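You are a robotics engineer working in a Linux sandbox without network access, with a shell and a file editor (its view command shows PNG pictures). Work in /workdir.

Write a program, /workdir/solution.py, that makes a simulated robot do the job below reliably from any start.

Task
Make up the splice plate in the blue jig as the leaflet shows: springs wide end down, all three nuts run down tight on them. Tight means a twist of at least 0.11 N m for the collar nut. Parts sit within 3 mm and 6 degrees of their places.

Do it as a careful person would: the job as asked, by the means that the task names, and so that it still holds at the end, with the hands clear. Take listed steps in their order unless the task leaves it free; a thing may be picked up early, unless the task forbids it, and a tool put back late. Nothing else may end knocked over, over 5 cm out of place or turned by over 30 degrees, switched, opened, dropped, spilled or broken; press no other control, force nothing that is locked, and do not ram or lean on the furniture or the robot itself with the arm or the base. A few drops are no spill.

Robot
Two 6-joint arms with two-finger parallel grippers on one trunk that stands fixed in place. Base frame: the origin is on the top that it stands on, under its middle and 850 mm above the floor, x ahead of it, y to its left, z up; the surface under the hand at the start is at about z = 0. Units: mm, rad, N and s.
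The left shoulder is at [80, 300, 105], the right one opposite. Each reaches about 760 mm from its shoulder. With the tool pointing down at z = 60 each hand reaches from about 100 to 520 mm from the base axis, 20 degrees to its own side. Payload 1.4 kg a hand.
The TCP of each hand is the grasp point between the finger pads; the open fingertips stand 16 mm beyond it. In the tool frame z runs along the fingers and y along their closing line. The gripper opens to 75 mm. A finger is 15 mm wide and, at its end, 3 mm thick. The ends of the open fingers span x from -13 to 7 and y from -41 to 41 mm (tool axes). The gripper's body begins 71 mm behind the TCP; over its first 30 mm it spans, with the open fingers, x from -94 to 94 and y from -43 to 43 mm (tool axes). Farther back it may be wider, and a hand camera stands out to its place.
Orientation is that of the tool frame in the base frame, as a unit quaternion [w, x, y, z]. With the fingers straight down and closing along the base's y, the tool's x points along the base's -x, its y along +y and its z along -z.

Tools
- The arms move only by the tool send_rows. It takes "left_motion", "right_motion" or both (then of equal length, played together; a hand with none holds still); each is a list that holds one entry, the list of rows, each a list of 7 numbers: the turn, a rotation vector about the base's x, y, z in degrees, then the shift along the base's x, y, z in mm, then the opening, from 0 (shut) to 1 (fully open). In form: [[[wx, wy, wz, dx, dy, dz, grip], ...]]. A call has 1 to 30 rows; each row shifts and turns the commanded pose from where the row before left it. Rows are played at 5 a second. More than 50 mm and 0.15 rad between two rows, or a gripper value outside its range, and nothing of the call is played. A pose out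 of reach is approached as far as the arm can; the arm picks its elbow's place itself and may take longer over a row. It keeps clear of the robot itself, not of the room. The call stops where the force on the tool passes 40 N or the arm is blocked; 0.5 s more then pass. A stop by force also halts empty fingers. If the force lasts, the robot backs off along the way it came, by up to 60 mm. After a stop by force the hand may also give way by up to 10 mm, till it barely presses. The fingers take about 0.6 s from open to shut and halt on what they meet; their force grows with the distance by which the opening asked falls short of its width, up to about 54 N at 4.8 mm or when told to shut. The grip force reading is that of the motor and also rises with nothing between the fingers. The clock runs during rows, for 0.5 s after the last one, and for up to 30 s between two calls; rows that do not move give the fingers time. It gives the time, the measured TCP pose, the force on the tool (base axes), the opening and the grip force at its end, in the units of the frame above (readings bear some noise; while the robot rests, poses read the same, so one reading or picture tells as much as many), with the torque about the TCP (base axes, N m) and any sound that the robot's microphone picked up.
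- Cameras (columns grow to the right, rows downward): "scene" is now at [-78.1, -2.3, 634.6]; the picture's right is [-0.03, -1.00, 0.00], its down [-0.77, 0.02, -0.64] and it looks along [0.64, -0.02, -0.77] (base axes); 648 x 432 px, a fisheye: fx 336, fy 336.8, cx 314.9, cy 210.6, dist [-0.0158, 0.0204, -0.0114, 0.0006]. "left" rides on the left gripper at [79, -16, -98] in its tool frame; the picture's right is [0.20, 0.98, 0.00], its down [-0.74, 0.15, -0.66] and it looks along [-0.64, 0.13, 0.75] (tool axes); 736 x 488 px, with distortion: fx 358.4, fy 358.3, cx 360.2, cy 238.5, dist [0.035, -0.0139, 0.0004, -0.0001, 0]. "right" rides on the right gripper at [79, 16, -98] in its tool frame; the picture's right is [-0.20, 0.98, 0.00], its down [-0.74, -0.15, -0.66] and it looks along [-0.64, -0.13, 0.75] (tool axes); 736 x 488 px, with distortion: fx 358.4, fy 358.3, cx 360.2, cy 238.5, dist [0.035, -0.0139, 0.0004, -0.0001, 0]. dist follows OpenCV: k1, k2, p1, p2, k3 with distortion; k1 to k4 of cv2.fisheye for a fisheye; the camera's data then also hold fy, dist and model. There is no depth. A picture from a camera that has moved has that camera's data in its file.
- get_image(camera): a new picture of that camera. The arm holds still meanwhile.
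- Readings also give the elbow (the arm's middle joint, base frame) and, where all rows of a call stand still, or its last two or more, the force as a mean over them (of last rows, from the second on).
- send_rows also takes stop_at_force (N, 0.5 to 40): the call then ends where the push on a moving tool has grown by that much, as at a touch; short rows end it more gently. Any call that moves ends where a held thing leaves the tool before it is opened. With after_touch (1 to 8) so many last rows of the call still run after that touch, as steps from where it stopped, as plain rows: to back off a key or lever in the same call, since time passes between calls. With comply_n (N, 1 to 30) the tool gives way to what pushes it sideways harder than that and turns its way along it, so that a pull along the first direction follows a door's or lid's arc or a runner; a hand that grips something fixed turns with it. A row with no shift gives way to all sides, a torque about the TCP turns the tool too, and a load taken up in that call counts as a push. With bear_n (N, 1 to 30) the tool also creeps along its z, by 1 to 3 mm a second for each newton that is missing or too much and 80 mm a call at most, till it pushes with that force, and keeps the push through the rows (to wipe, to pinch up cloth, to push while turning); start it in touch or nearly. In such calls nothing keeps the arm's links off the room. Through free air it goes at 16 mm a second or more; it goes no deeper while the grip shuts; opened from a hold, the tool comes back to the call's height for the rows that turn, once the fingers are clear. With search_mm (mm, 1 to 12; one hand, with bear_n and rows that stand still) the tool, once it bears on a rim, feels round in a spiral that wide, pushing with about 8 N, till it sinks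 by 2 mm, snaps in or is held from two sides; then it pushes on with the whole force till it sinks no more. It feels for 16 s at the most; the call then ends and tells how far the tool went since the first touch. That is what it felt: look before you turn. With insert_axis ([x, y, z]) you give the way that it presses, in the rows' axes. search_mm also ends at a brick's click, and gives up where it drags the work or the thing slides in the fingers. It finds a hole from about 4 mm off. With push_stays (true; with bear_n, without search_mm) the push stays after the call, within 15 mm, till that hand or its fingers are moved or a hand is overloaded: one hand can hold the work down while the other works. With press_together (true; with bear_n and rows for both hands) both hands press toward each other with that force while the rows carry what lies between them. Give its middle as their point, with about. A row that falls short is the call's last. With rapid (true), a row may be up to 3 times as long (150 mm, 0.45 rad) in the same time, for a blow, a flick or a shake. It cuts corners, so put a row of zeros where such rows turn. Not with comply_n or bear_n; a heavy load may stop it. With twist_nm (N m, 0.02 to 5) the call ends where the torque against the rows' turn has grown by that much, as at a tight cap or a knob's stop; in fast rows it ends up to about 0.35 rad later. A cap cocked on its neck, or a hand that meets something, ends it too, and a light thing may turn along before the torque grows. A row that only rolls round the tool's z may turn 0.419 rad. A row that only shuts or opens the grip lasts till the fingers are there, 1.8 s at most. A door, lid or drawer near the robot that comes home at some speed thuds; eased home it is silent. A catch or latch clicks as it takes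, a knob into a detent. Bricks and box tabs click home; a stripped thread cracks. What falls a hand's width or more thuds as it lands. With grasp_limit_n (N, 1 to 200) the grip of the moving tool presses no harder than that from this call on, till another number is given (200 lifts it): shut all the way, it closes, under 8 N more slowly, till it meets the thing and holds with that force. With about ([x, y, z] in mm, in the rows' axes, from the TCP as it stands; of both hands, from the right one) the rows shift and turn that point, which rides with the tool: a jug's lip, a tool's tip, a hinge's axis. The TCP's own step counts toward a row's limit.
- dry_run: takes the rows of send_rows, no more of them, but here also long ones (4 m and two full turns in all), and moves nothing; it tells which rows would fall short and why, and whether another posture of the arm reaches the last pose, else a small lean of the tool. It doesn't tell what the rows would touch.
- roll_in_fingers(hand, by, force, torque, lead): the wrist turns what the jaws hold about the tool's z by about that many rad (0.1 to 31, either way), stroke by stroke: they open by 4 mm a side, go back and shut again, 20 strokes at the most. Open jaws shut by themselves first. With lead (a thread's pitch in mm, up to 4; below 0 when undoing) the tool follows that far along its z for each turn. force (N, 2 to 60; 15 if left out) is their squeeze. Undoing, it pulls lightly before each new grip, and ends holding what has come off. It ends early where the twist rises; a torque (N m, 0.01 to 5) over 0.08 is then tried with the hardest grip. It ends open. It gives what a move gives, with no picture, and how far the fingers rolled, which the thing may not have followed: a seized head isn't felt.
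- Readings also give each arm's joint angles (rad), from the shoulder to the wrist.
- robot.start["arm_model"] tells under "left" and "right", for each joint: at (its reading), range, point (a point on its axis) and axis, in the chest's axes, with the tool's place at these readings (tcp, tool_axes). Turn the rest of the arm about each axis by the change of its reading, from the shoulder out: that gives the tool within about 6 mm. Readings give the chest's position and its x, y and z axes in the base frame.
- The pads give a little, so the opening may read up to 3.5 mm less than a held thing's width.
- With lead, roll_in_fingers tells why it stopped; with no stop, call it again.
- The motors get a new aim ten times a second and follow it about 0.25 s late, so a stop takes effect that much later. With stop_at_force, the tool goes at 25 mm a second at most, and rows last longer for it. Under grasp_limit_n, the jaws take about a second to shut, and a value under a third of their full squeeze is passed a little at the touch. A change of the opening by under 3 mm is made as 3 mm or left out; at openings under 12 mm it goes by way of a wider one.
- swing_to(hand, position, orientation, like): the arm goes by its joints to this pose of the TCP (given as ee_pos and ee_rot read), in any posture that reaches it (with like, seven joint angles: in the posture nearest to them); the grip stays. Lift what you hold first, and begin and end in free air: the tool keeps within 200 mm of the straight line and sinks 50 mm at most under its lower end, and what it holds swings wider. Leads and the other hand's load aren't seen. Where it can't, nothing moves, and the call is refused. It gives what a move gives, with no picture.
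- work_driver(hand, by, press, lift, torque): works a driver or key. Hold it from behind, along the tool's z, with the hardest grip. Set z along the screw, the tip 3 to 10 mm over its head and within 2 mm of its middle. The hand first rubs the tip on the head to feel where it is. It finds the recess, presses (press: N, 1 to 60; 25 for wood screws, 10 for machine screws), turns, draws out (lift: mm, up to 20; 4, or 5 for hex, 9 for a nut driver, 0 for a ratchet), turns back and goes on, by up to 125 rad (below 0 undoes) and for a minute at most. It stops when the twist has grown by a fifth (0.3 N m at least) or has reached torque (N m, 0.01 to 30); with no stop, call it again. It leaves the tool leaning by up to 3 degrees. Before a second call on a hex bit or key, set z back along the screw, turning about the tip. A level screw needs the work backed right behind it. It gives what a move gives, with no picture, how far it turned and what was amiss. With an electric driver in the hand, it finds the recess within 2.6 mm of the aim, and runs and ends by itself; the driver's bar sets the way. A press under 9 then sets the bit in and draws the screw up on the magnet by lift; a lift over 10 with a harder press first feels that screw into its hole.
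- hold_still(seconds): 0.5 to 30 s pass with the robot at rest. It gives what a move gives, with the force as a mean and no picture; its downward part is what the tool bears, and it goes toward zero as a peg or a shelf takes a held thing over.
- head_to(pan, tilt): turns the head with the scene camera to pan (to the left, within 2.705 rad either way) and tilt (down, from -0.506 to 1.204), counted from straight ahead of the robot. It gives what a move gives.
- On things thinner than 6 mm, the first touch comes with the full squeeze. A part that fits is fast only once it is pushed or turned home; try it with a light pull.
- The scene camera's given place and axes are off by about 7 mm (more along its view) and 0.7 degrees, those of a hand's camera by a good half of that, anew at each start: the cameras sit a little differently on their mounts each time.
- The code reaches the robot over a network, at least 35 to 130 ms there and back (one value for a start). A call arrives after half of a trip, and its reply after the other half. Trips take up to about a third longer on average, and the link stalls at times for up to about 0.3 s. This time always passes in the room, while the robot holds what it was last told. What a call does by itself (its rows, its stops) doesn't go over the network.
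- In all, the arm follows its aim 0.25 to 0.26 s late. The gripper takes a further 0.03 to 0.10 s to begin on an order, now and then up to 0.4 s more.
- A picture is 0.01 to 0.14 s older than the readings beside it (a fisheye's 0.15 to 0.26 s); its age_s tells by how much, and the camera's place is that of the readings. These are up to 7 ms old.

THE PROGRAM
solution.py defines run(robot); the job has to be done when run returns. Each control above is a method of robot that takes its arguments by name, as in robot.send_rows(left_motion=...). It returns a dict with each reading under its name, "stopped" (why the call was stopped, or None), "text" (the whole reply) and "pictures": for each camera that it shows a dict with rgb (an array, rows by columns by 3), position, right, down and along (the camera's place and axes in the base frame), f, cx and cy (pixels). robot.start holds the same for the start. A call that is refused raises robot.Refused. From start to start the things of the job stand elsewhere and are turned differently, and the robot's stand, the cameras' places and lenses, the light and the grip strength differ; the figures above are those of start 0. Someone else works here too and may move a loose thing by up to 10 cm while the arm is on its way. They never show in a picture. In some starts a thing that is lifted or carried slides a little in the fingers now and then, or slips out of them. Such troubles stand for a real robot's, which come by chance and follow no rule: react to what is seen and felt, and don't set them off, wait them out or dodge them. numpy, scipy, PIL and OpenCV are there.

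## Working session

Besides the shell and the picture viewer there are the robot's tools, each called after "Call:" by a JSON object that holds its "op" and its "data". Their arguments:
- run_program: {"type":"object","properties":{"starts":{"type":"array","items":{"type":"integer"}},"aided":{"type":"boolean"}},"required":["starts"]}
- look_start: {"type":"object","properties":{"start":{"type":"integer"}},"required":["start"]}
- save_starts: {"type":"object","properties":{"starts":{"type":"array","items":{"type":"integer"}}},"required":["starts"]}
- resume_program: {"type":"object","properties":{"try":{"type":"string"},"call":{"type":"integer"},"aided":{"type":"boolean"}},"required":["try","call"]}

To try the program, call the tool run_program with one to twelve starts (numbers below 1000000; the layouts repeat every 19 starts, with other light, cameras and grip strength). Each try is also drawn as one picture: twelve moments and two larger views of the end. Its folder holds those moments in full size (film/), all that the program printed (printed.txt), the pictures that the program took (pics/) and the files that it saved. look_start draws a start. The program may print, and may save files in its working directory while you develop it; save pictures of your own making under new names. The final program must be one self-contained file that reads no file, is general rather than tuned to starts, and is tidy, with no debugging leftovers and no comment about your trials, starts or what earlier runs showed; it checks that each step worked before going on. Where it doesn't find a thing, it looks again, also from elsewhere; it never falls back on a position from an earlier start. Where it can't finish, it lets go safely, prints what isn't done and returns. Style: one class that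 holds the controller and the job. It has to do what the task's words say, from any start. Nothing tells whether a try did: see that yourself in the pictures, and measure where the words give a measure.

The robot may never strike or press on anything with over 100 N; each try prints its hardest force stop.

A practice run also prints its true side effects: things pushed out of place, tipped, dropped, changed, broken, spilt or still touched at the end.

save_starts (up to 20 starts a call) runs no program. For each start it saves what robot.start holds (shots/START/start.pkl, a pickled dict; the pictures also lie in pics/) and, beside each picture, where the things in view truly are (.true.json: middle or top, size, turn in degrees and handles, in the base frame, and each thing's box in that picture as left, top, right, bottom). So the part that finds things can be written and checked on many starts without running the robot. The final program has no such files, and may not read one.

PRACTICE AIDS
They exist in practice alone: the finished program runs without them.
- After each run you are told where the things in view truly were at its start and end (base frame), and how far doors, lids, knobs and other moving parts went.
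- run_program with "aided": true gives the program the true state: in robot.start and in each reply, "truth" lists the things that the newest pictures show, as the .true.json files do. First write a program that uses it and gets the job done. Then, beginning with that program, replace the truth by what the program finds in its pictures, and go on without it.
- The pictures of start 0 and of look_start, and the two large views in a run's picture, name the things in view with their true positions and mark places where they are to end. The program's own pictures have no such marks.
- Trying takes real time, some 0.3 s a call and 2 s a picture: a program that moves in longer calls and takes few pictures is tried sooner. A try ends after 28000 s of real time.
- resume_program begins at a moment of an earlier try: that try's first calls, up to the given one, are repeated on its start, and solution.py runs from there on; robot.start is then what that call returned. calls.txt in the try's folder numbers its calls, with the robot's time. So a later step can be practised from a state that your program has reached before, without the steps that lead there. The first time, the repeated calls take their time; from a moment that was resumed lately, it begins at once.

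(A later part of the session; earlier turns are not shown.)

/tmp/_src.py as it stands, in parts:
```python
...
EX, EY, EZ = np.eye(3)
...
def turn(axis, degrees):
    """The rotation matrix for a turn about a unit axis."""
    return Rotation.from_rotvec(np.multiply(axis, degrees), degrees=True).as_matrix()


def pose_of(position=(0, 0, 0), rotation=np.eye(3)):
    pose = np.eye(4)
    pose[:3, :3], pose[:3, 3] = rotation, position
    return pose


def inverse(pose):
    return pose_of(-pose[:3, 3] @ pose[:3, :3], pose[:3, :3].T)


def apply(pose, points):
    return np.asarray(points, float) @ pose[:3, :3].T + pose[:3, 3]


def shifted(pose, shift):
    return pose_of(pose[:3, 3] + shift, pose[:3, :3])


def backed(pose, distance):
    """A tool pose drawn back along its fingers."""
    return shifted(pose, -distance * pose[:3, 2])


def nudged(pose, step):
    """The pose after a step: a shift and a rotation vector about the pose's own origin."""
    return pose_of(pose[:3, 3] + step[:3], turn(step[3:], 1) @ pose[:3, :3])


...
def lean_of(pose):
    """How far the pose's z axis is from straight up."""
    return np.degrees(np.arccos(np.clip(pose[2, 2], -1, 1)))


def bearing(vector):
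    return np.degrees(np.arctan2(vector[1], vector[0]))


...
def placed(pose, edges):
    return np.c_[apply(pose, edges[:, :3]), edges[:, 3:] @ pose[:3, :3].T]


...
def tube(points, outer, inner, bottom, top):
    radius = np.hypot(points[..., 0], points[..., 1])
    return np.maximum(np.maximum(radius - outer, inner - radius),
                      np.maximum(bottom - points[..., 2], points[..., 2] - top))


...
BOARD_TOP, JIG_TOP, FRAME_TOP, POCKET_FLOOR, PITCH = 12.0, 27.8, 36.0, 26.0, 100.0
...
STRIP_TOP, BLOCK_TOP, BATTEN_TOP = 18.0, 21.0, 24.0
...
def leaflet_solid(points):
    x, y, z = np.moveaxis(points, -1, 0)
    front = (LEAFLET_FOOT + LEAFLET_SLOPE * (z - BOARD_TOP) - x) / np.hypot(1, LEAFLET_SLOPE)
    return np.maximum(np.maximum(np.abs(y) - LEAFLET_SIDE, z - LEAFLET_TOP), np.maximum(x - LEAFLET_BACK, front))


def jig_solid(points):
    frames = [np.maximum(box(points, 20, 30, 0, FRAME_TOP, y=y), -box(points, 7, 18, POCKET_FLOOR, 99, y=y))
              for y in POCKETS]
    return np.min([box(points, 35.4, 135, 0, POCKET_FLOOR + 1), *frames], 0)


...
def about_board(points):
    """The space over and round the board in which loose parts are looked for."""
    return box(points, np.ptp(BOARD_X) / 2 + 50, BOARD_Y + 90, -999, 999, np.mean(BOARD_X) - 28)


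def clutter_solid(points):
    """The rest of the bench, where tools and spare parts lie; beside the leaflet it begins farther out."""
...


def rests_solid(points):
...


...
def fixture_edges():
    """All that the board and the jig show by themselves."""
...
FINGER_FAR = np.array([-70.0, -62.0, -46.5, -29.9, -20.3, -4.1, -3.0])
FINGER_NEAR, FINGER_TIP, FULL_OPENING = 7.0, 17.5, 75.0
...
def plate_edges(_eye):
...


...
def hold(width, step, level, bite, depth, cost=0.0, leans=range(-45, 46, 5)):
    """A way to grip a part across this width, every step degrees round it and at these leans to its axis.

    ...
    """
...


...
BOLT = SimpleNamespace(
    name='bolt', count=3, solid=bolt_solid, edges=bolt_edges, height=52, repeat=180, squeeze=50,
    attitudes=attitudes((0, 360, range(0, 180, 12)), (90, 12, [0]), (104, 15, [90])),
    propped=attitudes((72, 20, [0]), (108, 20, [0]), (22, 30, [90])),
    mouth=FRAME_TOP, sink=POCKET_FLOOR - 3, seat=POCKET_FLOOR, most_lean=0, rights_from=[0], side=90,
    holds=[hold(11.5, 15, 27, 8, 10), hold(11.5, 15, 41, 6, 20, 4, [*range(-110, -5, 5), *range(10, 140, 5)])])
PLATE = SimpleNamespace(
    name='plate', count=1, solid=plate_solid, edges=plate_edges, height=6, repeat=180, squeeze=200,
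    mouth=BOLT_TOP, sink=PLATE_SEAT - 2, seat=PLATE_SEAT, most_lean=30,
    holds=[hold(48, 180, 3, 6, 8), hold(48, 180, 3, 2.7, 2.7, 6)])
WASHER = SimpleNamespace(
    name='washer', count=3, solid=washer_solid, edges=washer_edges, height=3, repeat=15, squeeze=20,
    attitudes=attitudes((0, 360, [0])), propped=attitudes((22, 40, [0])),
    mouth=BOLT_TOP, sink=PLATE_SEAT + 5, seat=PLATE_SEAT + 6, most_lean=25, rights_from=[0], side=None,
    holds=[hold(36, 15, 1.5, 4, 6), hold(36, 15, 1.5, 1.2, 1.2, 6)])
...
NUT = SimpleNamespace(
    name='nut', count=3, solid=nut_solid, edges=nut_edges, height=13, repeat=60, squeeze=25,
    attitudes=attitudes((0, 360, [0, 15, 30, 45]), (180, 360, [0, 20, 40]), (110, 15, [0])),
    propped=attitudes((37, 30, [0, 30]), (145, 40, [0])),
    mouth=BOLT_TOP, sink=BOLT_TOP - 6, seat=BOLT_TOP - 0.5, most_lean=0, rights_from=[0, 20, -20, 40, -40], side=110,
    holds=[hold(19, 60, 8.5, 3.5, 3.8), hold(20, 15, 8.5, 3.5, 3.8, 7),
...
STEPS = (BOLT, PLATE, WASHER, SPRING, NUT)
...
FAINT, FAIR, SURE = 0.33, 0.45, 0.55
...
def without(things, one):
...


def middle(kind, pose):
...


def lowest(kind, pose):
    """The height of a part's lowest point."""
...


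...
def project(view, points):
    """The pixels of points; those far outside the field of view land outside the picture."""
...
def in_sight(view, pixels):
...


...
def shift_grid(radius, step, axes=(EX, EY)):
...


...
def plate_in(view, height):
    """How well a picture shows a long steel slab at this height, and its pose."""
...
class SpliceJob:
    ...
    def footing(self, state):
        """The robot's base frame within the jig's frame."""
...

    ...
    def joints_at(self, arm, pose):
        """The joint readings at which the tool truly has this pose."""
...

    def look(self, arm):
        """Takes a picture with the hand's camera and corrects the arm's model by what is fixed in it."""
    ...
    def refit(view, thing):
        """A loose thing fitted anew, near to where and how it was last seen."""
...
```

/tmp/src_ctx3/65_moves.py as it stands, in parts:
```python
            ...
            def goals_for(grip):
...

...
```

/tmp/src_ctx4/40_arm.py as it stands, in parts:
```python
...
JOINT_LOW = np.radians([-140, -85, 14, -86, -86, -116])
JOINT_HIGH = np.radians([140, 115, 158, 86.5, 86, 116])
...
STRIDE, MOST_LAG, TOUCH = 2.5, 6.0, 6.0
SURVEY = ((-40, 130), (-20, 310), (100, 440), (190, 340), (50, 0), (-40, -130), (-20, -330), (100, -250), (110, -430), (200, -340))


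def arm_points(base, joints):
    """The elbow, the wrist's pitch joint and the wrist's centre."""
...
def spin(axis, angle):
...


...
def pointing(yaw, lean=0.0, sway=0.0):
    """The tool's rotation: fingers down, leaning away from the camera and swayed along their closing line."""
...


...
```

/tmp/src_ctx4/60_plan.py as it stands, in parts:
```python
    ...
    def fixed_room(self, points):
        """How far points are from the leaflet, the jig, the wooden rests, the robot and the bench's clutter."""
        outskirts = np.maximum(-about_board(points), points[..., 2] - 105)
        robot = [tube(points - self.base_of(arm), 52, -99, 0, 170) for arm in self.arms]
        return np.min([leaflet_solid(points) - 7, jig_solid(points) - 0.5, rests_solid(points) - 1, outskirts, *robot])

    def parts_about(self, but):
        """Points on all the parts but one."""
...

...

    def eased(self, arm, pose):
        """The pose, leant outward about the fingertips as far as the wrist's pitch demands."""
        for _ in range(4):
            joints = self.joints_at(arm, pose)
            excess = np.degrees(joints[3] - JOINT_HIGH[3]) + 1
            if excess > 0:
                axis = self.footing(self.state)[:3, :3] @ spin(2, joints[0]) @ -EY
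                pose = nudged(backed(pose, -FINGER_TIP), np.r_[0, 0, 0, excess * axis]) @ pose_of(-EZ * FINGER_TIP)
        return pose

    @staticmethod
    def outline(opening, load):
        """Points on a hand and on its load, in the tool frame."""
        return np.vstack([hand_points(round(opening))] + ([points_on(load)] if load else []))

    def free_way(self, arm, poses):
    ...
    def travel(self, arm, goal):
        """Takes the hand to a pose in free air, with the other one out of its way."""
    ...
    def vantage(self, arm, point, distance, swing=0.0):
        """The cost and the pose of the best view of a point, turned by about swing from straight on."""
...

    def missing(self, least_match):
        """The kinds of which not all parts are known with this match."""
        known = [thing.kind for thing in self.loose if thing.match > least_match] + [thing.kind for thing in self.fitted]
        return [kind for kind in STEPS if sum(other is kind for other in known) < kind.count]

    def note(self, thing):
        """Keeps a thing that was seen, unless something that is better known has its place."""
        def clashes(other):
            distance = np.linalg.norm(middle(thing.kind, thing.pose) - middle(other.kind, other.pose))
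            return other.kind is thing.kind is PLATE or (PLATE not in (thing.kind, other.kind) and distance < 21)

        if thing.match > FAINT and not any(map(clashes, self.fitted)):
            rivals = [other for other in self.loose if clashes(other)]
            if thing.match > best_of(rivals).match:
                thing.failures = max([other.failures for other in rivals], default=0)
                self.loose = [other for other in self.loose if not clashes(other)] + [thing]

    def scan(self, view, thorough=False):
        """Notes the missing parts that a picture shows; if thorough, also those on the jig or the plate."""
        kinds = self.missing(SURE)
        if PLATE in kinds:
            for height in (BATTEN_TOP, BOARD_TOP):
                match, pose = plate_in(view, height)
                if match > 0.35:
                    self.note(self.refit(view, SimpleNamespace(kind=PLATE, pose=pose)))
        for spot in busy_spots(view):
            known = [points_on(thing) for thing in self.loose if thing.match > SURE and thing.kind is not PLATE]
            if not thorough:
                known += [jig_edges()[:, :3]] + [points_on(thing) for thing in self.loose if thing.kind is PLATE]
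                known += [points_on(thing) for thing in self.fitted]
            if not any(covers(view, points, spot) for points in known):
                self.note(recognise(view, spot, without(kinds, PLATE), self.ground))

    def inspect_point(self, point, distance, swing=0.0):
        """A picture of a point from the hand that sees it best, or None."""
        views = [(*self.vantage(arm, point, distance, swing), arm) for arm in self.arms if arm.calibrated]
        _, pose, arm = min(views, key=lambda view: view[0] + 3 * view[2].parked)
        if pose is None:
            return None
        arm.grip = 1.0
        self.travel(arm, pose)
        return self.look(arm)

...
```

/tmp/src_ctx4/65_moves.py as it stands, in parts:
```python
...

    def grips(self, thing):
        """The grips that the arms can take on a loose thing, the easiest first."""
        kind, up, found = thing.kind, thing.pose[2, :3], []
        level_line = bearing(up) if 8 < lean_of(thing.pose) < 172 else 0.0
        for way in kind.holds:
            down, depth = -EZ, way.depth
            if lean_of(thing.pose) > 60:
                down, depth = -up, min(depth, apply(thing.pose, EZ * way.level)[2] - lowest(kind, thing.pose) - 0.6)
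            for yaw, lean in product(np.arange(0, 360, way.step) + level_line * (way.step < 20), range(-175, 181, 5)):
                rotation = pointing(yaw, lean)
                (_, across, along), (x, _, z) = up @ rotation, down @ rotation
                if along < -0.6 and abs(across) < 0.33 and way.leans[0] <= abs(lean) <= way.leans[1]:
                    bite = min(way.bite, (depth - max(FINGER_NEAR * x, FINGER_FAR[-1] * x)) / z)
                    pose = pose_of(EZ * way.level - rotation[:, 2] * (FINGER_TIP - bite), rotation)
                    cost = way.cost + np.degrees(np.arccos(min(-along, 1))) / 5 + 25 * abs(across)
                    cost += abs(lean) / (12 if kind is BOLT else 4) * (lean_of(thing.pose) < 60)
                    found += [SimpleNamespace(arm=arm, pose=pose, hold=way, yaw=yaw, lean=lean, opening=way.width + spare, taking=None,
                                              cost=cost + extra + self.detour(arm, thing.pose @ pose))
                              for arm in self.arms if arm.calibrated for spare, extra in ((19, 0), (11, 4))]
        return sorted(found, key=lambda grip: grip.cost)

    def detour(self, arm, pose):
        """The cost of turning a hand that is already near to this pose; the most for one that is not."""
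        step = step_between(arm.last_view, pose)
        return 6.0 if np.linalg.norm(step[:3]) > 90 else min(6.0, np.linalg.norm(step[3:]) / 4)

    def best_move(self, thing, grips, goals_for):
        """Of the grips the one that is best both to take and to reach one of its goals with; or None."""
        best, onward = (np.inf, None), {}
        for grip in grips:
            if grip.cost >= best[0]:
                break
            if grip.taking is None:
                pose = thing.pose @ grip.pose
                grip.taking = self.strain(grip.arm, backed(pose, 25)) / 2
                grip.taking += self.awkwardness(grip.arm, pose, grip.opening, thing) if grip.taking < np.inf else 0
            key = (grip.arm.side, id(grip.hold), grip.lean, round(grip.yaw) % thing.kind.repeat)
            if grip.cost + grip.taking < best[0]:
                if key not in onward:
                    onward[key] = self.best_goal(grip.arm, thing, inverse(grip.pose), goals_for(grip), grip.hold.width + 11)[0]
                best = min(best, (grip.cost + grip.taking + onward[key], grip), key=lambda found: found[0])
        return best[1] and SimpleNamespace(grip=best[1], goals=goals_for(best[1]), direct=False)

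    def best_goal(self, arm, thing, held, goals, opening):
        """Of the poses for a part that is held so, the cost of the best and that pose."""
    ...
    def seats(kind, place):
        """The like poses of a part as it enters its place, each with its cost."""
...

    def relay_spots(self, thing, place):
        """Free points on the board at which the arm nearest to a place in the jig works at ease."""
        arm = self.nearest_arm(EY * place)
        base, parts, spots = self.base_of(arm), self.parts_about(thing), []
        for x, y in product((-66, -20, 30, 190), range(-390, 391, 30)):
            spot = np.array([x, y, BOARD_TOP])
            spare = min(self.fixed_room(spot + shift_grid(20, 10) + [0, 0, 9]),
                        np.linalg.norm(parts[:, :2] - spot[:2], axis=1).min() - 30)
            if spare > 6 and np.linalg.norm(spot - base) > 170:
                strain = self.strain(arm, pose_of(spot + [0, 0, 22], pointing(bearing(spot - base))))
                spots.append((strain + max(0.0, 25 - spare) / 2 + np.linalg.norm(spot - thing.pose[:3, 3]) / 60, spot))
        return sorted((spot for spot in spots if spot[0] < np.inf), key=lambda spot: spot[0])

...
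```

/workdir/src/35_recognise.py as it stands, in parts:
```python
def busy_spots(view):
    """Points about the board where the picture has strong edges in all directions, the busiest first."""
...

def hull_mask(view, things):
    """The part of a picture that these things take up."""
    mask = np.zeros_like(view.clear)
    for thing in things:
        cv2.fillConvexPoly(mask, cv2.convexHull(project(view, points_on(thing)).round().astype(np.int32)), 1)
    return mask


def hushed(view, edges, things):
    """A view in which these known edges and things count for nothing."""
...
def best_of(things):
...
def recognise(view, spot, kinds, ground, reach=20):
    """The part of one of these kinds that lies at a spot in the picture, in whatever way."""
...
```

```bash
cd /workdir && for r in 013_start20 013_start24 013_start27 013_start30 013_start32 013_start35 013_start37; do echo == $r; grep -E "TROUBLE|FITTED|END|searched" runs/$r/dev.txt | cut -c1-200 | head -14; done
```

```text
== 013_start20
  41 t93 searched; missing []
  47 t107 TROUBLE RuntimeError('the bolt cannot be gripped where it lies') ['attempt', 'approach']
 111 t188 FITTED bolt 100.0 [('bolt', [0, 100, 52], 0, 91)]
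 199 t268 FITTED bolt 0.0 [('bolt', [0, 0, 52], 0, -89)]
 205 t281 TROUBLE RuntimeError('the bolt cannot be gripped where it lies') ['attempt', 'approach']
 212 t292 TROUBLE RuntimeError('the bolt cannot be gripped where it lies') ['attempt', 'approach']
 219 t304 TROUBLE RuntimeError('the bolt cannot be gripped where it lies') ['attempt', 'approach']
 226 t316 TROUBLE RuntimeError('the bolt cannot be gripped where it lies') ['attempt', 'approach']
 233 t328 TROUBLE RuntimeError('the bolt cannot be gripped where it lies') ['attempt', 'approach']
 240 t339 TROUBLE RuntimeError('the bolt cannot be gripped where it lies') ['attempt', 'approach']
 247 t351 TROUBLE RuntimeError('the bolt cannot be gripped where it lies') ['attempt', 'approach']
 254 t362 TROUBLE RuntimeError('the bolt cannot be gripped where it lies') ['attempt', 'approach']
 261 t374 TROUBLE RuntimeError('the bolt cannot be gripped where it lies') ['attempt', 'approach']
 268 t386 TROUBLE RuntimeError('the bolt cannot be gripped where it lies') ['attempt', 'approach']
== 013_start24
  41 t87 searched; missing []
 111 t172 FITTED bolt 100.0 [('bolt', [0, 100, 52], 0, -90)]
 125 t189 TROUBLE RuntimeError('there is no free way for the left arm') ['attempt', 'lay_down', 'travel', 'route']
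 142 t208 TROUBLE RuntimeError('the bolt cannot be gripped where it lies') ['attempt', 'approach']
 180 t252 FITTED bolt 0.0 [('bolt', [0, 0, 52], 0, 88)]
 181 t254 TROUBLE RuntimeError('the bolt cannot be gripped where it lies') ['attempt', 'approach']
 193 t272 TROUBLE RuntimeError('there is no free way for the left arm') ['attempt', 'lay_down', 'travel', 'route']
 208 t289 TROUBLE RuntimeError('the bolt is no longer where it was seen') ['attempt', 'approach', 'locate', 'locate']
 208 t289 searched; missing []
 220 t306 TROUBLE RuntimeError('there is no free way for the left arm') ['attempt', 'lay_down', 'travel', 'route']
 234 t324 TROUBLE in recover RuntimeError('the left arm was stopped: stopped in row 4 (left hand): the arm was blocked; the commanded pose is now the measured one')
 241 t332 TROUBLE RuntimeError('the bolt cannot be gripped where it lies') ['attempt', 'approach']
 244 t336 TROUBLE RuntimeError('the bolt cannot be gripped where it lies') ['attempt', 'approach']
 247 t340 TROUBLE RuntimeError('the bolt cannot be gripped where it lies') ['attempt', 'approach']
== 013_start27
  45 t103 searched; missing ['washer']
  81 t146 FITTED bolt 100.0 [('bolt', [0, 102, 57], 23, -88)]
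 120 t195 FITTED bolt 0.0 [('bolt', [0, 0, 52], 0, 89)]
 159 t240 FITTED bolt -100.0 [('bolt', [0, -100, 52], 0, 91)]
 260 t338 TROUBLE RuntimeError('the plate does not go down to its seat') ['attempt', 'set_in']
 388 t465 TROUBLE RuntimeError('the plate does not go down to its seat') ['attempt', 'set_in']
 505 t583 TROUBLE RuntimeError('the plate does not go down to its seat') ['attempt', 'set_in']
 635 t709 TROUBLE RuntimeError('the plate does not go down to its seat') ['attempt', 'set_in']
 759 t831 TROUBLE RuntimeError('the plate does not go down to its seat') ['attempt', 'set_in']
 877 t949 TROUBLE RuntimeError('the plate does not go down to its seat') ['attempt', 'set_in']
1004 t1075 TROUBLE RuntimeError('the plate does not go down to its seat') ['attempt', 'set_in']
1006 t1076 TROUBLE in recover RuntimeError('there is no free way for the left arm')
1008 t1078 TROUBLE in recover RuntimeError('there is no free way for the left arm')
1010 t1080 TROUBLE in recover RuntimeError('there is no free way for the left arm')
== 013_start30
  44 t87 searched; missing ['bolt']
  50 t98 TROUBLE RuntimeError('the bolt cannot be gripped where it lies') ['attempt', 'approach']
    checkpoint(self, f'{kind.name}{place:.0f}'); super().fit(kind, place); say(self.stamp(), 'FITTED', kind.name, place, truths(self, place))
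END  398 t435 cpu 38 [('plate', [0, 293, 27], 0, -90), ('bolt', [-69, 221, 38], 0, -57), ('washer', [0, -255, 23], 0, -90), ('spring', [70, -255, 23], 0, -90), ('bolt', [191, 271, 38], 0, -178), ('was
== 013_start32
  42 t96 searched; missing []
  48 t105 TROUBLE RuntimeError('the bolt cannot be gripped where it lies') ['attempt', 'approach']
  87 t148 FITTED bolt 100.0 [('bolt', [0, 100, 52], 0, -89)]
 125 t190 FITTED bolt 0.0 [('bolt', [0, 0, 52], 0, -88)]
 136 t207 TROUBLE RuntimeError('the fingers closed badly on the bolt') ['attempt', 'take', 'take']
 144 t221 TROUBLE RuntimeError('the bolt cannot be gripped where it lies') ['attempt', 'approach']
 159 t246 TROUBLE RuntimeError('the fingers closed badly on the bolt') ['attempt', 'take', 'take']
 166 t259 TROUBLE RuntimeError('the bolt cannot be gripped where it lies') ['attempt', 'approach']
 181 t284 TROUBLE RuntimeError('the fingers closed badly on the bolt') ['attempt', 'take', 'take']
 189 t297 TROUBLE RuntimeError('the bolt cannot be gripped where it lies') ['attempt', 'approach']
 204 t322 TROUBLE RuntimeError('the fingers closed badly on the bolt') ['attempt', 'take', 'take']
 212 t336 TROUBLE RuntimeError('the bolt cannot be gripped where it lies') ['attempt', 'approach']
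 227 t360 TROUBLE RuntimeError('the fingers closed badly on the bolt') ['attempt', 'take', 'take']
 235 t375 TROUBLE RuntimeError('the bolt cannot be gripped where it lies') ['attempt', 'approach']
== 013_start35
  42 t89 searched; missing []
  84 t140 FITTED bolt 100.0 [('bolt', [0, 100, 52], 0, 89)]
 125 t188 FITTED bolt 0.0 [('bolt', [0, 0, 52], 0, 88)]
 201 t274 FITTED bolt -100.0 [('bolt', [0, -99, 52], 0, -90)]
 246 t325 FITTED plate 0.0 [('plate', [1, 0, 40], 0, 90), ('bolt', [0, 0, 52], 0, 88)]
 367 t434 TROUBLE RuntimeError('the washer does not go down to its seat') ['attempt', 'set_in']
 503 t560 TROUBLE RuntimeError('the washer does not go down to its seat') ['attempt', 'set_in']
    checkpoint(self, f'{kind.name}{place:.0f}'); super().fit(kind, place); say(self.stamp(), 'FITTED', kind.name, place, truths(self, place))
END  792 t887 cpu 65 [('plate', [1, 0, 40], 0, 90), ('bolt', [0, -99, 52], 0, -90), ('washer', [0, -256, 23], 0, -91), ('spring', [93, -249, 23], 0, 87), ('bolt', [0, 0, 52], 0, 88), ('washer', [-1, -
== 013_start37
  44 t98 searched; missing ['bolt', 'spring']
  86 t145 FITTED bolt 100.0 [('bolt', [0, 100, 52], 0, -92)]
 179 t232 TROUBLE RuntimeError('the bolt does not go down to its seat') ['attempt', 'set_in']
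 235 t291 FITTED bolt 0.0 [('bolt', [0, 1, 52], 0, 90)]
 264 t344 searched; missing []
 266 t348 TROUBLE RuntimeError('the bolt is no longer where it was seen') ['attempt', 'approach', 'locate', 'locate']
 281 t394 searched; missing []
 283 t415 TROUBLE RuntimeError('the bolt is no longer where it was seen') ['attempt', 'approach', 'locate', 'locate']
 286 t422 searched; missing []
 288 t425 TROUBLE RuntimeError('the bolt is no longer where it was seen') ['attempt', 'approach', 'locate', 'locate']
 288 t425 searched; missing []
 292 t435 TROUBLE RuntimeError('the bolt cannot be gripped where it lies') ['attempt', 'approach']
 296 t443 TROUBLE RuntimeError('the bolt cannot be gripped where it lies') ['attempt', 'approach']
 300 t450 TROUBLE RuntimeError('the bolt cannot be gripped where it lies') ['attempt', 'approach']
```

```bash
cd /workdir && python - <<'EOF'
import re
def sub(path, old, new, count=1):
    s = open(path).read()
    assert s.count(old) >= 1, (path, old[:60])
    open(path, 'w').write(s.replace(old, new, count))

p = 'src/60_plan.py'
sub(p, '''        """How far points are from the leaflet, the jig, the wooden rests, the robot and the bench's clutter."""
        outskirts = np.maximum(-about_board(points), points[..., 2] - 105)
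        robot = [tube(points - self.base_of(arm), 52, -99, 0, 170) for arm in self.arms]
        return np.min([leaflet_solid(points) - 7, jig_solid(points) - 0.5, rests_solid(points) - 1, outskirts, *robot])
''', '''        """How near points come to the leaflet, the jig, the wooden rests, the bench's clutter or the robot."""
        robot = [tube(points - self.base_of(arm), 52, -99, 0, 170) for arm in self.arms]
        return np.min([leaflet_solid(points) - 7, jig_solid(points) - 0.5, rests_solid(points) - 1,
                       clutter_solid(points), *robot])
''')
s = open(p).read()
a = s.index('    def eased('); b = s.index('    @staticmethod\n    def outline')
s = s[:a] + '''    def eased(self, arm, pose):
        """The pose, leant outward about the fingertips and drawn in, as far as the arm's joints demand."""
        for _ in range(12):
            joints = self.joints_at(arm, pose)
            outward, aside, _ = (self.footing(self.state)[:3, :3] @ spin(2, joints[0])).T
            excess = np.degrees(joints[3] - JOINT_HIGH[3]) + 1
            if excess > 0.1:
                pose = backed(nudged(backed(pose, -FINGER_TIP), np.r_[0, 0, 0, -excess * aside]), FINGER_TIP)
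            elif joints[2] < JOINT_LOW[2] + 0.03:
                pose = shifted(pose, -5 * outward)
            else:
                break
        return pose

''' + s[b:]
a = s.index('    def missing(')
s = s[:a] + '''    def missing(self, least_match):
        """The kinds of which not all parts are set in, or known with this match and likely to be real."""
        known = self.fitted + [thing for thing in self.loose if thing.match > least_match and thing.failures < 3]
        return [kind for kind in STEPS if sum(thing.kind is kind for thing in known) < kind.count]

    def note(self, thing):
        """Keeps a thing that was seen, unless something that is better known has its place."""
        def clashes(other):
            distance = np.linalg.norm(middle(thing.kind, thing.pose) - middle(other.kind, other.pose))
            return other.kind is thing.kind is PLATE or (PLATE not in (thing.kind, other.kind) and distance < 21)

        if thing.match > FAINT and not any(map(clashes, self.fitted)):
            rivals = [other for other in self.loose if clashes(other)]
            if thing.match > best_of(rivals).match:
                thing.failures = max([other.failures for other in rivals], default=0)
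                self.loose = [other for other in self.loose if not clashes(other)] + [thing]

    def quiet(self, view, but=None):
        """The view without the fixtures and without the parts that are surely known, but for one."""
        things = self.fitted + [thing for thing in without(self.loose, but) if thing.match > SURE]
        plates = [placed(thing.pose, plate_edges(EZ)) for thing in things if thing.kind is PLATE]
        return hushed(view, np.vstack([fixture_edges(), *plates]),
                      [thing for thing in things if thing.kind is not PLATE])

    def scan(self, view):
        """Notes the loose parts that a picture shows."""
        if PLATE in self.missing(SURE):
            for height in (BATTEN_TOP, BOARD_TOP):
                match, pose = plate_in(view, height)
                if match > 0.35:
                    self.note(self.refit(view, SimpleNamespace(kind=PLATE, pose=pose)))
        kinds, tried = without(self.missing(np.inf), PLATE), [EZ * 999]
        for _ in range(14):
            rest = self.quiet(view)
            spots = [spot for spot in busy_spots(rest) if np.linalg.norm(spot - tried, axis=1).min() > 18]
            if not spots:
                break
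            tried.append(spots[0])
            self.note(recognise(rest, spots[0], kinds, self.ground))

    def inspect_point(self, point, distance, swing=0.0):
        """A picture of a point from the hand that sees it best, or None."""
        views = [(*self.vantage(arm, point, distance, swing), arm) for arm in self.arms if arm.calibrated]
        _, pose, arm = min(views, key=lambda view: view[0] + 3 * view[2].parked)
        if pose is None:
            return None
        arm.grip = 1.0
        self.travel(arm, pose)
        return self.look(arm)

    def search(self, kinds, least_match, swings=SWINGS):
        """Looks over the board, first where a part was lost, until all of these kinds are known with this match."""
        points = np.array([(x, y, 20.0) for x, y in (*SURVEY, *product(range(-110, 280, 40), range(-480, 481, 40)))])
        points = points[leaflet_solid(points) > 10]
        if self.lost_at is not None:
            points = points[np.linalg.norm(points - self.lost_at, axis=1).argsort()]
        self.lost_at = None
        for swing in swings:
            unseen = points
            while len(unseen) and any(kind in kinds for kind in self.missing(least_match)):
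                view, unseen = self.inspect_point(unseen[0], 270, swing), unseen[1:]
                if view:
                    self.scan(view)
                    unseen = unseen[~well_seen(view, unseen)]
'''
open(p, 'w').write(s)

sub('src/40_arm.py', '''SURVEY = ((-40, 130), (-20, 310), (100, 440), (190, 340), (50, 0), (-40, -130), (-20, -330), (100, -250), (110, -430), (200, -340))
''', '''SURVEY = ((-40, 130), (-20, 310), (100, 440), (190, 340), (50, 0),
          (-40, -130), (-20, -330), (100, -250), (110, -430), (200, -340))
SWINGS, HEADINGS = (0, 55, -55), range(0, 360, 30)
''')
sub('src/35_recognise.py', '''def hull_mask(''', '''def well_seen(view, points):
    """Which of these points a picture shows from near by and with room round them."""
    eye = view.pose[:3, 3]
    framed = np.all([in_sight(view, project(view, points + shift)) for shift in shift_grid(25, 25)], 0)
    unscreened = leaflet_solid(np.linspace(points, eye, 20)).min(0) > 0
    return framed & unscreened & (np.linalg.norm(points - eye, axis=1) < 300)


def hull_mask(''')

p = 'src/65_moves.py'
s = open(p).read()
a = s.index('    def grips('); b = s.index('    def detour(')
s = s[:a] + '''    def grips(self, thing, most_lean=180):
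        """The grips that the arms can take on a loose thing, the easiest first."""
        kind, up, tilt, found = thing.kind, thing.pose[2, :3], lean_of(thing.pose), []
        level_line = bearing(up) if 8 < tilt < 172 else 0.0
        for way in kind.holds:
            down, depth = -EZ, way.depth
            if tilt > 60:
                down, depth = -up, min(depth, apply(thing.pose, EZ * way.level)[2] - lowest(kind, thing.pose) - 0.6)
            for yaw, lean in product(np.arange(0, 360, way.step) + level_line * (way.step < 20),
                                     [lean for lean in way.leans if abs(lean) <= most_lean]):
                rotation = pointing(yaw, lean)
                (_, across, along), (x, _, z) = up @ rotation, down @ rotation
                if along < -0.6 and abs(across) < 0.33 and z > 0.3:
                    bite = min(way.bite, (depth - max(FINGER_NEAR * x, FINGER_FAR[-1] * x)) / z)
                    pose = pose_of(EZ * way.level - rotation[:, 2] * (FINGER_TIP - bite), rotation)
                    cost = way.cost + np.degrees(np.arccos(min(-along, 1))) / 5 + 25 * abs(across)
                    if tilt < 60:
                        # The camera sees a bolt's head best when the fingers close along it.
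                        cost += abs(lean) / 12 + 5 * rotation[1, 1] ** 2 if kind is BOLT else abs(lean) / 4
                    for arm in self.working():
                        total = cost + self.detour(arm, thing.pose @ pose)
                        found += [SimpleNamespace(arm=arm, pose=pose, hold=way, yaw=yaw, lean=lean, taking=None,
                                                  opening=way.width + spare, cost=total + extra)
                                  for spare, extra in ((19, 0), (11, 4))]
        return sorted(found, key=lambda grip: grip.cost)

''' + s[b:]
s = s.replace('''                    onward[key] = self.best_goal(grip.arm, thing, inverse(grip.pose), goals_for(grip), grip.hold.width + 11)[0]
''', '''                    onward[key], _ = self.best_goal(grip.arm, thing, inverse(grip.pose), goals_for(grip),
                                                    grip.hold.width + 11)
''')
a = s.index('    def relay_spots(')
s = s[:a] + '''    def direct_move(self, thing, place):
        """The best move that takes an upright thing straight to a place, or None."""
        kind = thing.kind
        arms = [self.nearest_arm(EY * place)] if kind is NUT else self.arms
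        grips = [grip for grip in self.grips(thing, kind.most_lean)
                 if grip.hold.width == kind.holds[0].width and any(grip.arm is arm for arm in arms)]
        return self.best_move(thing, grips, lambda _: self.seats(kind, place))

    def relay_spots(self, thing, place):
        """Free points on the board from which a part can be taken straight to a place, each with its cost."""
        arm, now = self.nearest_arm(EY * place), thing.pose
        base, parts, spots = self.base_of(arm), self.parts_about(thing), []
        for x, y in product((-66, -20, 30, 190), range(-390, 391, 30)):
            spot = np.array([x, y, BOARD_TOP])
            distance = np.linalg.norm(spot - now[:3, 3])
            spare = min(self.fixed_room(spot + shift_grid(20, 10) + [0, 0, 9]),
                        np.linalg.norm(parts[:, :2] - spot[:2], axis=1).min() - 30)
            if spare > 6 and np.linalg.norm(spot - base) > 170 and (distance > 25 or lean_of(now) > 8):
                strain = self.strain(arm, pose_of(spot + [0, 0, 22], pointing(bearing(spot - base))))
                thing.pose = pose_of(spot)
                if strain < np.inf and self.direct_move(thing, place):
                    spots.append((strain + max(0.0, 25 - spare) / 2 + distance / 60, spot))
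                thing.pose = now
        return sorted(spots, key=lambda spot: spot[0])

    def working(self):
        return [arm for arm in self.arms if arm.calibrated]

    def nearest_arm(self, point):
        return min(self.working(), key=lambda arm: np.linalg.norm(point - self.base_of(arm)))

    def base_of(self, arm):
        return apply(self.footing(self.state), [*arm.base, 0])

    def lay_goals(self, kind, grip, tilts, spots, headings=HEADINGS):
        """Poses on the spots for a gripped part, tilted about the fingers' closing line toward the headings."""
        goals, base = [], self.base_of(grip.arm)
        for (cost, spot), tilt in product([spot for spot in spots if np.linalg.norm(spot[1] - base) < 440][:4], tilts):
            rotation = turn(EY, tilt) @ turn(EZ, -grip.yaw)
            drop = lowest(kind, pose_of((0, 0, 0), rotation))
            for heading in headings:
                pose = pose_of((0, 0, -drop), turn(EZ, heading + 180 * (tilt < 0)) @ rotation)
                goals.append((cost + abs(tilt) / 4, shifted(pose, spot - middle(kind, pose) * [1, 1, 0])))
        return sorted(goals, key=lambda goal: goal[0])

    def stand_up(self, thing, grips, spots):
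        """The best move that leaves a thing upright on one of the spots, or None."""
        kind = thing.kind
        return self.best_move(thing, grips, lambda grip: self.lay_goals(kind, grip, kind.rights_from, spots))

    def turn_over(self, thing, grips, spots):
        """A move that leaves a thing on its side, where and how it can then be stood up; or None."""
        kind, now, tilts = thing.kind, thing.pose, (thing.kind.side, -thing.kind.side)
        for spot, heading in product(spots[:12:2], range(0, 360, 45)):
            move = self.best_move(thing, grips, lambda grip: self.lay_goals(kind, grip, tilts, [spot], [heading]))
            if move:
                thing.pose = move.goals[0][1]
                onward = self.stand_up(thing, self.grips(thing), spots)
                thing.pose = now
                if onward and onward.grip.taking < 12:
                    return move
        return None

    def plan(self, thing, place):
        """The next move for a loose thing: into the jig if it can, else to where it lies better; or None."""
        kind = thing.kind
        move = (lean_of(thing.pose) < 8 or kind in (PLATE, WASHER)) and self.direct_move(thing, place)
        if move:
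            move.direct = True
        elif kind is not PLATE:
            grips, spots = self.grips(thing), self.relay_spots(thing, place)
            move = self.stand_up(thing, grips, spots) or (kind.side and self.turn_over(thing, grips, spots))
        return move
'''
open(p, 'w').write(s)
sub('src/60_plan.py', "for arm in self.arms if arm.calibrated]\n        _, pose, arm", "for arm in self.working()]\n        _, pose, arm")
EOF
cd dev && export OMP_NUM_THREADS=1 OPENBLAS_NUM_THREADS=1; (python plantest.py 0 1 2 3 4 5 6 7 8 9 > /tmp/p1.txt 2>&1 &  python plantest.py 10 11 12 13 14 15 16 17 18 > /tmp/p2.txt 2>&1; wait); cat /tmp/p1.txt /tmp/p2.txt
```

```text
0  | B l0 l0 l0 | P l0 | W l-10 r0 r0 | S l25 r0 r0 | N l0[97 -146] r0>(-20,-180 t0)l0[77 -162] r0>(-20,-180 t0)l0[64 -171] 3s
1  | B l-55>(190,330 t0)l0 l-35>(190,300 t0)l0 l0 | P l0 | W l-10 r0 r0 | S l0 r0 r-35>(-66,-180 t0)l0 | N l0[97 -146] r0>(-20,-180 t0)l0[77 -162] r0>(-20,-180 t0)l0[64 -171] 6s
2  | B l0 l35>(190,270 t0)l0 l0 | P l0 | W r0 r0 r0 | S l0 r0 r-45>(190,-360 t0)r0 | N l0[77 -162] r0>(-66,-90 t0)l0[64 -171] 4s
3  | B l0 l0 | P l0 | W l-10 r0 r0 | S l25 r0 r0 | N r0>(-20,-180 t0)l0[97 -146] r0>(-20,-180 t0)l0[77 -162] r0>(-20,-180 t0)l0[64 -171] 3s
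4  | B l0 l0 l0 | P l0 | W r-10 r0 r0 | S r-10 r0 r0 | N l0[80 -163] r0>(-66,-180 t0)l0[64 -175] r0[175 -64] 2s
5  | B l30>(30,-180 t0)l0 l50>(30,-180 t0)l0 l0 | P l25 | W l0 l0 l0 | S l0 l0 l0 | N l0[171 -64] l0[162 -77] l20>(-66,-300 t0)l0[146 -97] 2s
6  | B l0 l-35>(190,270 t0)l0 | P l0 | W l0 l-10 r0 | S l10 r-10 r0 | N l0[109 -142] r0>(-20,-180 t0)l0[80 -163] r10>(30,-180 t0)l0[64 -175] 3s
7  | B l0 l0 l45>(-66,30 t0)r0 | P l0 | W r20 r0 r0 | S r20 r0 r0 | N l0[87 -156] r0>(-66,-150 t0)l0[71 -168] r0[168 -71] 4s
8  | B l0 l0 l0 | P l0 | W l-5 r0 r0 | S l20 r0 r0 | N r0>(30,-180 t0)l0[93 -154] r0>(30,-180 t0)l0[72 -171] r30>(30,-180 t0)l0[59 -180] 3s
9  | B l0 l0 l0 | P l0 | W l0 r20 r0 | S l-15 r20 r0 | N l0[109 -134] r0>(30,-180 t0)l0[87 -156] r-5>(30,-180 t0)l0[71 -168] 3s
10  | B l0 l0 l0 | P l0 | W l-10 r0 r0 | S r40>(-20,-180 t0)l0 r0 r0 | N r0>(-20,-180 t0)l0[97 -146] r10>(-20,-180 t0)l0[77 -162] r-10>(-20,-180 t0)l0[64 -171] 6s
11  | B l-50>(-66,300 t0)l0 l0 l0 | P l0 | W l0 r20 r0 | S l-15 r20 r0 | N l20>(30,-180 t0)l0[109 -134] r0>(30,-180 t0)l0[87 -156] r145>(25,-175 t110)r-75>(-23,-177 t40)l0[71 -168] 7s
12  | B l0 l0 l0 | P l0 | W l-5 r0 r0 | S l25 r0 r0 | N r-10>(-20,-180 t0)l0[93 -154] r0>(30,-180 t0)l0[72 -171] r0>(30,-180 t0)l0[59 -180] 3s
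13  | B l-55>(190,360 t0)l0 l0 | P l0 | W r0 r0 r0 | S r0 r0 r0 | N r-15>(-66,-120 t0)l0[72 -171] r0>(-66,-120 t0)l0[59 -180] r0[171 -72] 3s
14  | B l0 l0 l0 | P l0 | W l0 l0 r0 | S l0 l0 r0 | N l0[126 -126] r0>(30,-180 t0)l0[93 -154] r0>(30,-180 t0)l0[72 -171] 2s
15  | B l0 l0 l0 | P l0 | W r-10 r0 r0 | S r-10 r0 r0 | N l0[80 -163] r0>(-66,-180 t0)l0[64 -175] 1s
16  | B l0 l0 l-40>(190,270 t0)l0 | P l0 | W l0 r20 r0 | S l-25 r20 r-35>(-20,-180 t0)l0 | N l0[109 -134] r0>(-20,-180 t0)l0[87 -156] r-5>(30,-180 t0)l0[71 -168] 6s
17  | B l0 l0 | P l0 | W l-10 r0 r0 | S l0 r0 r0 | N r5>(-20,-180 t0)l0[97 -146] r0>(-20,-180 t0)l0[77 -162] r0>(-20,-180 t0)l0[64 -171] 2s
18  | B l45>(-66,-180 t0)l0 l0 l0 | P l0 | W l0 l0 r0 | S l10 l-10 r-40>(-64,-297 t15)l0 | N l0[124 -124] r0>(30,-180 t0)l0[97 -146] r145>(25,-175 t110)r-75>(-23,-177 t40)l0[77 -162] 9s
```

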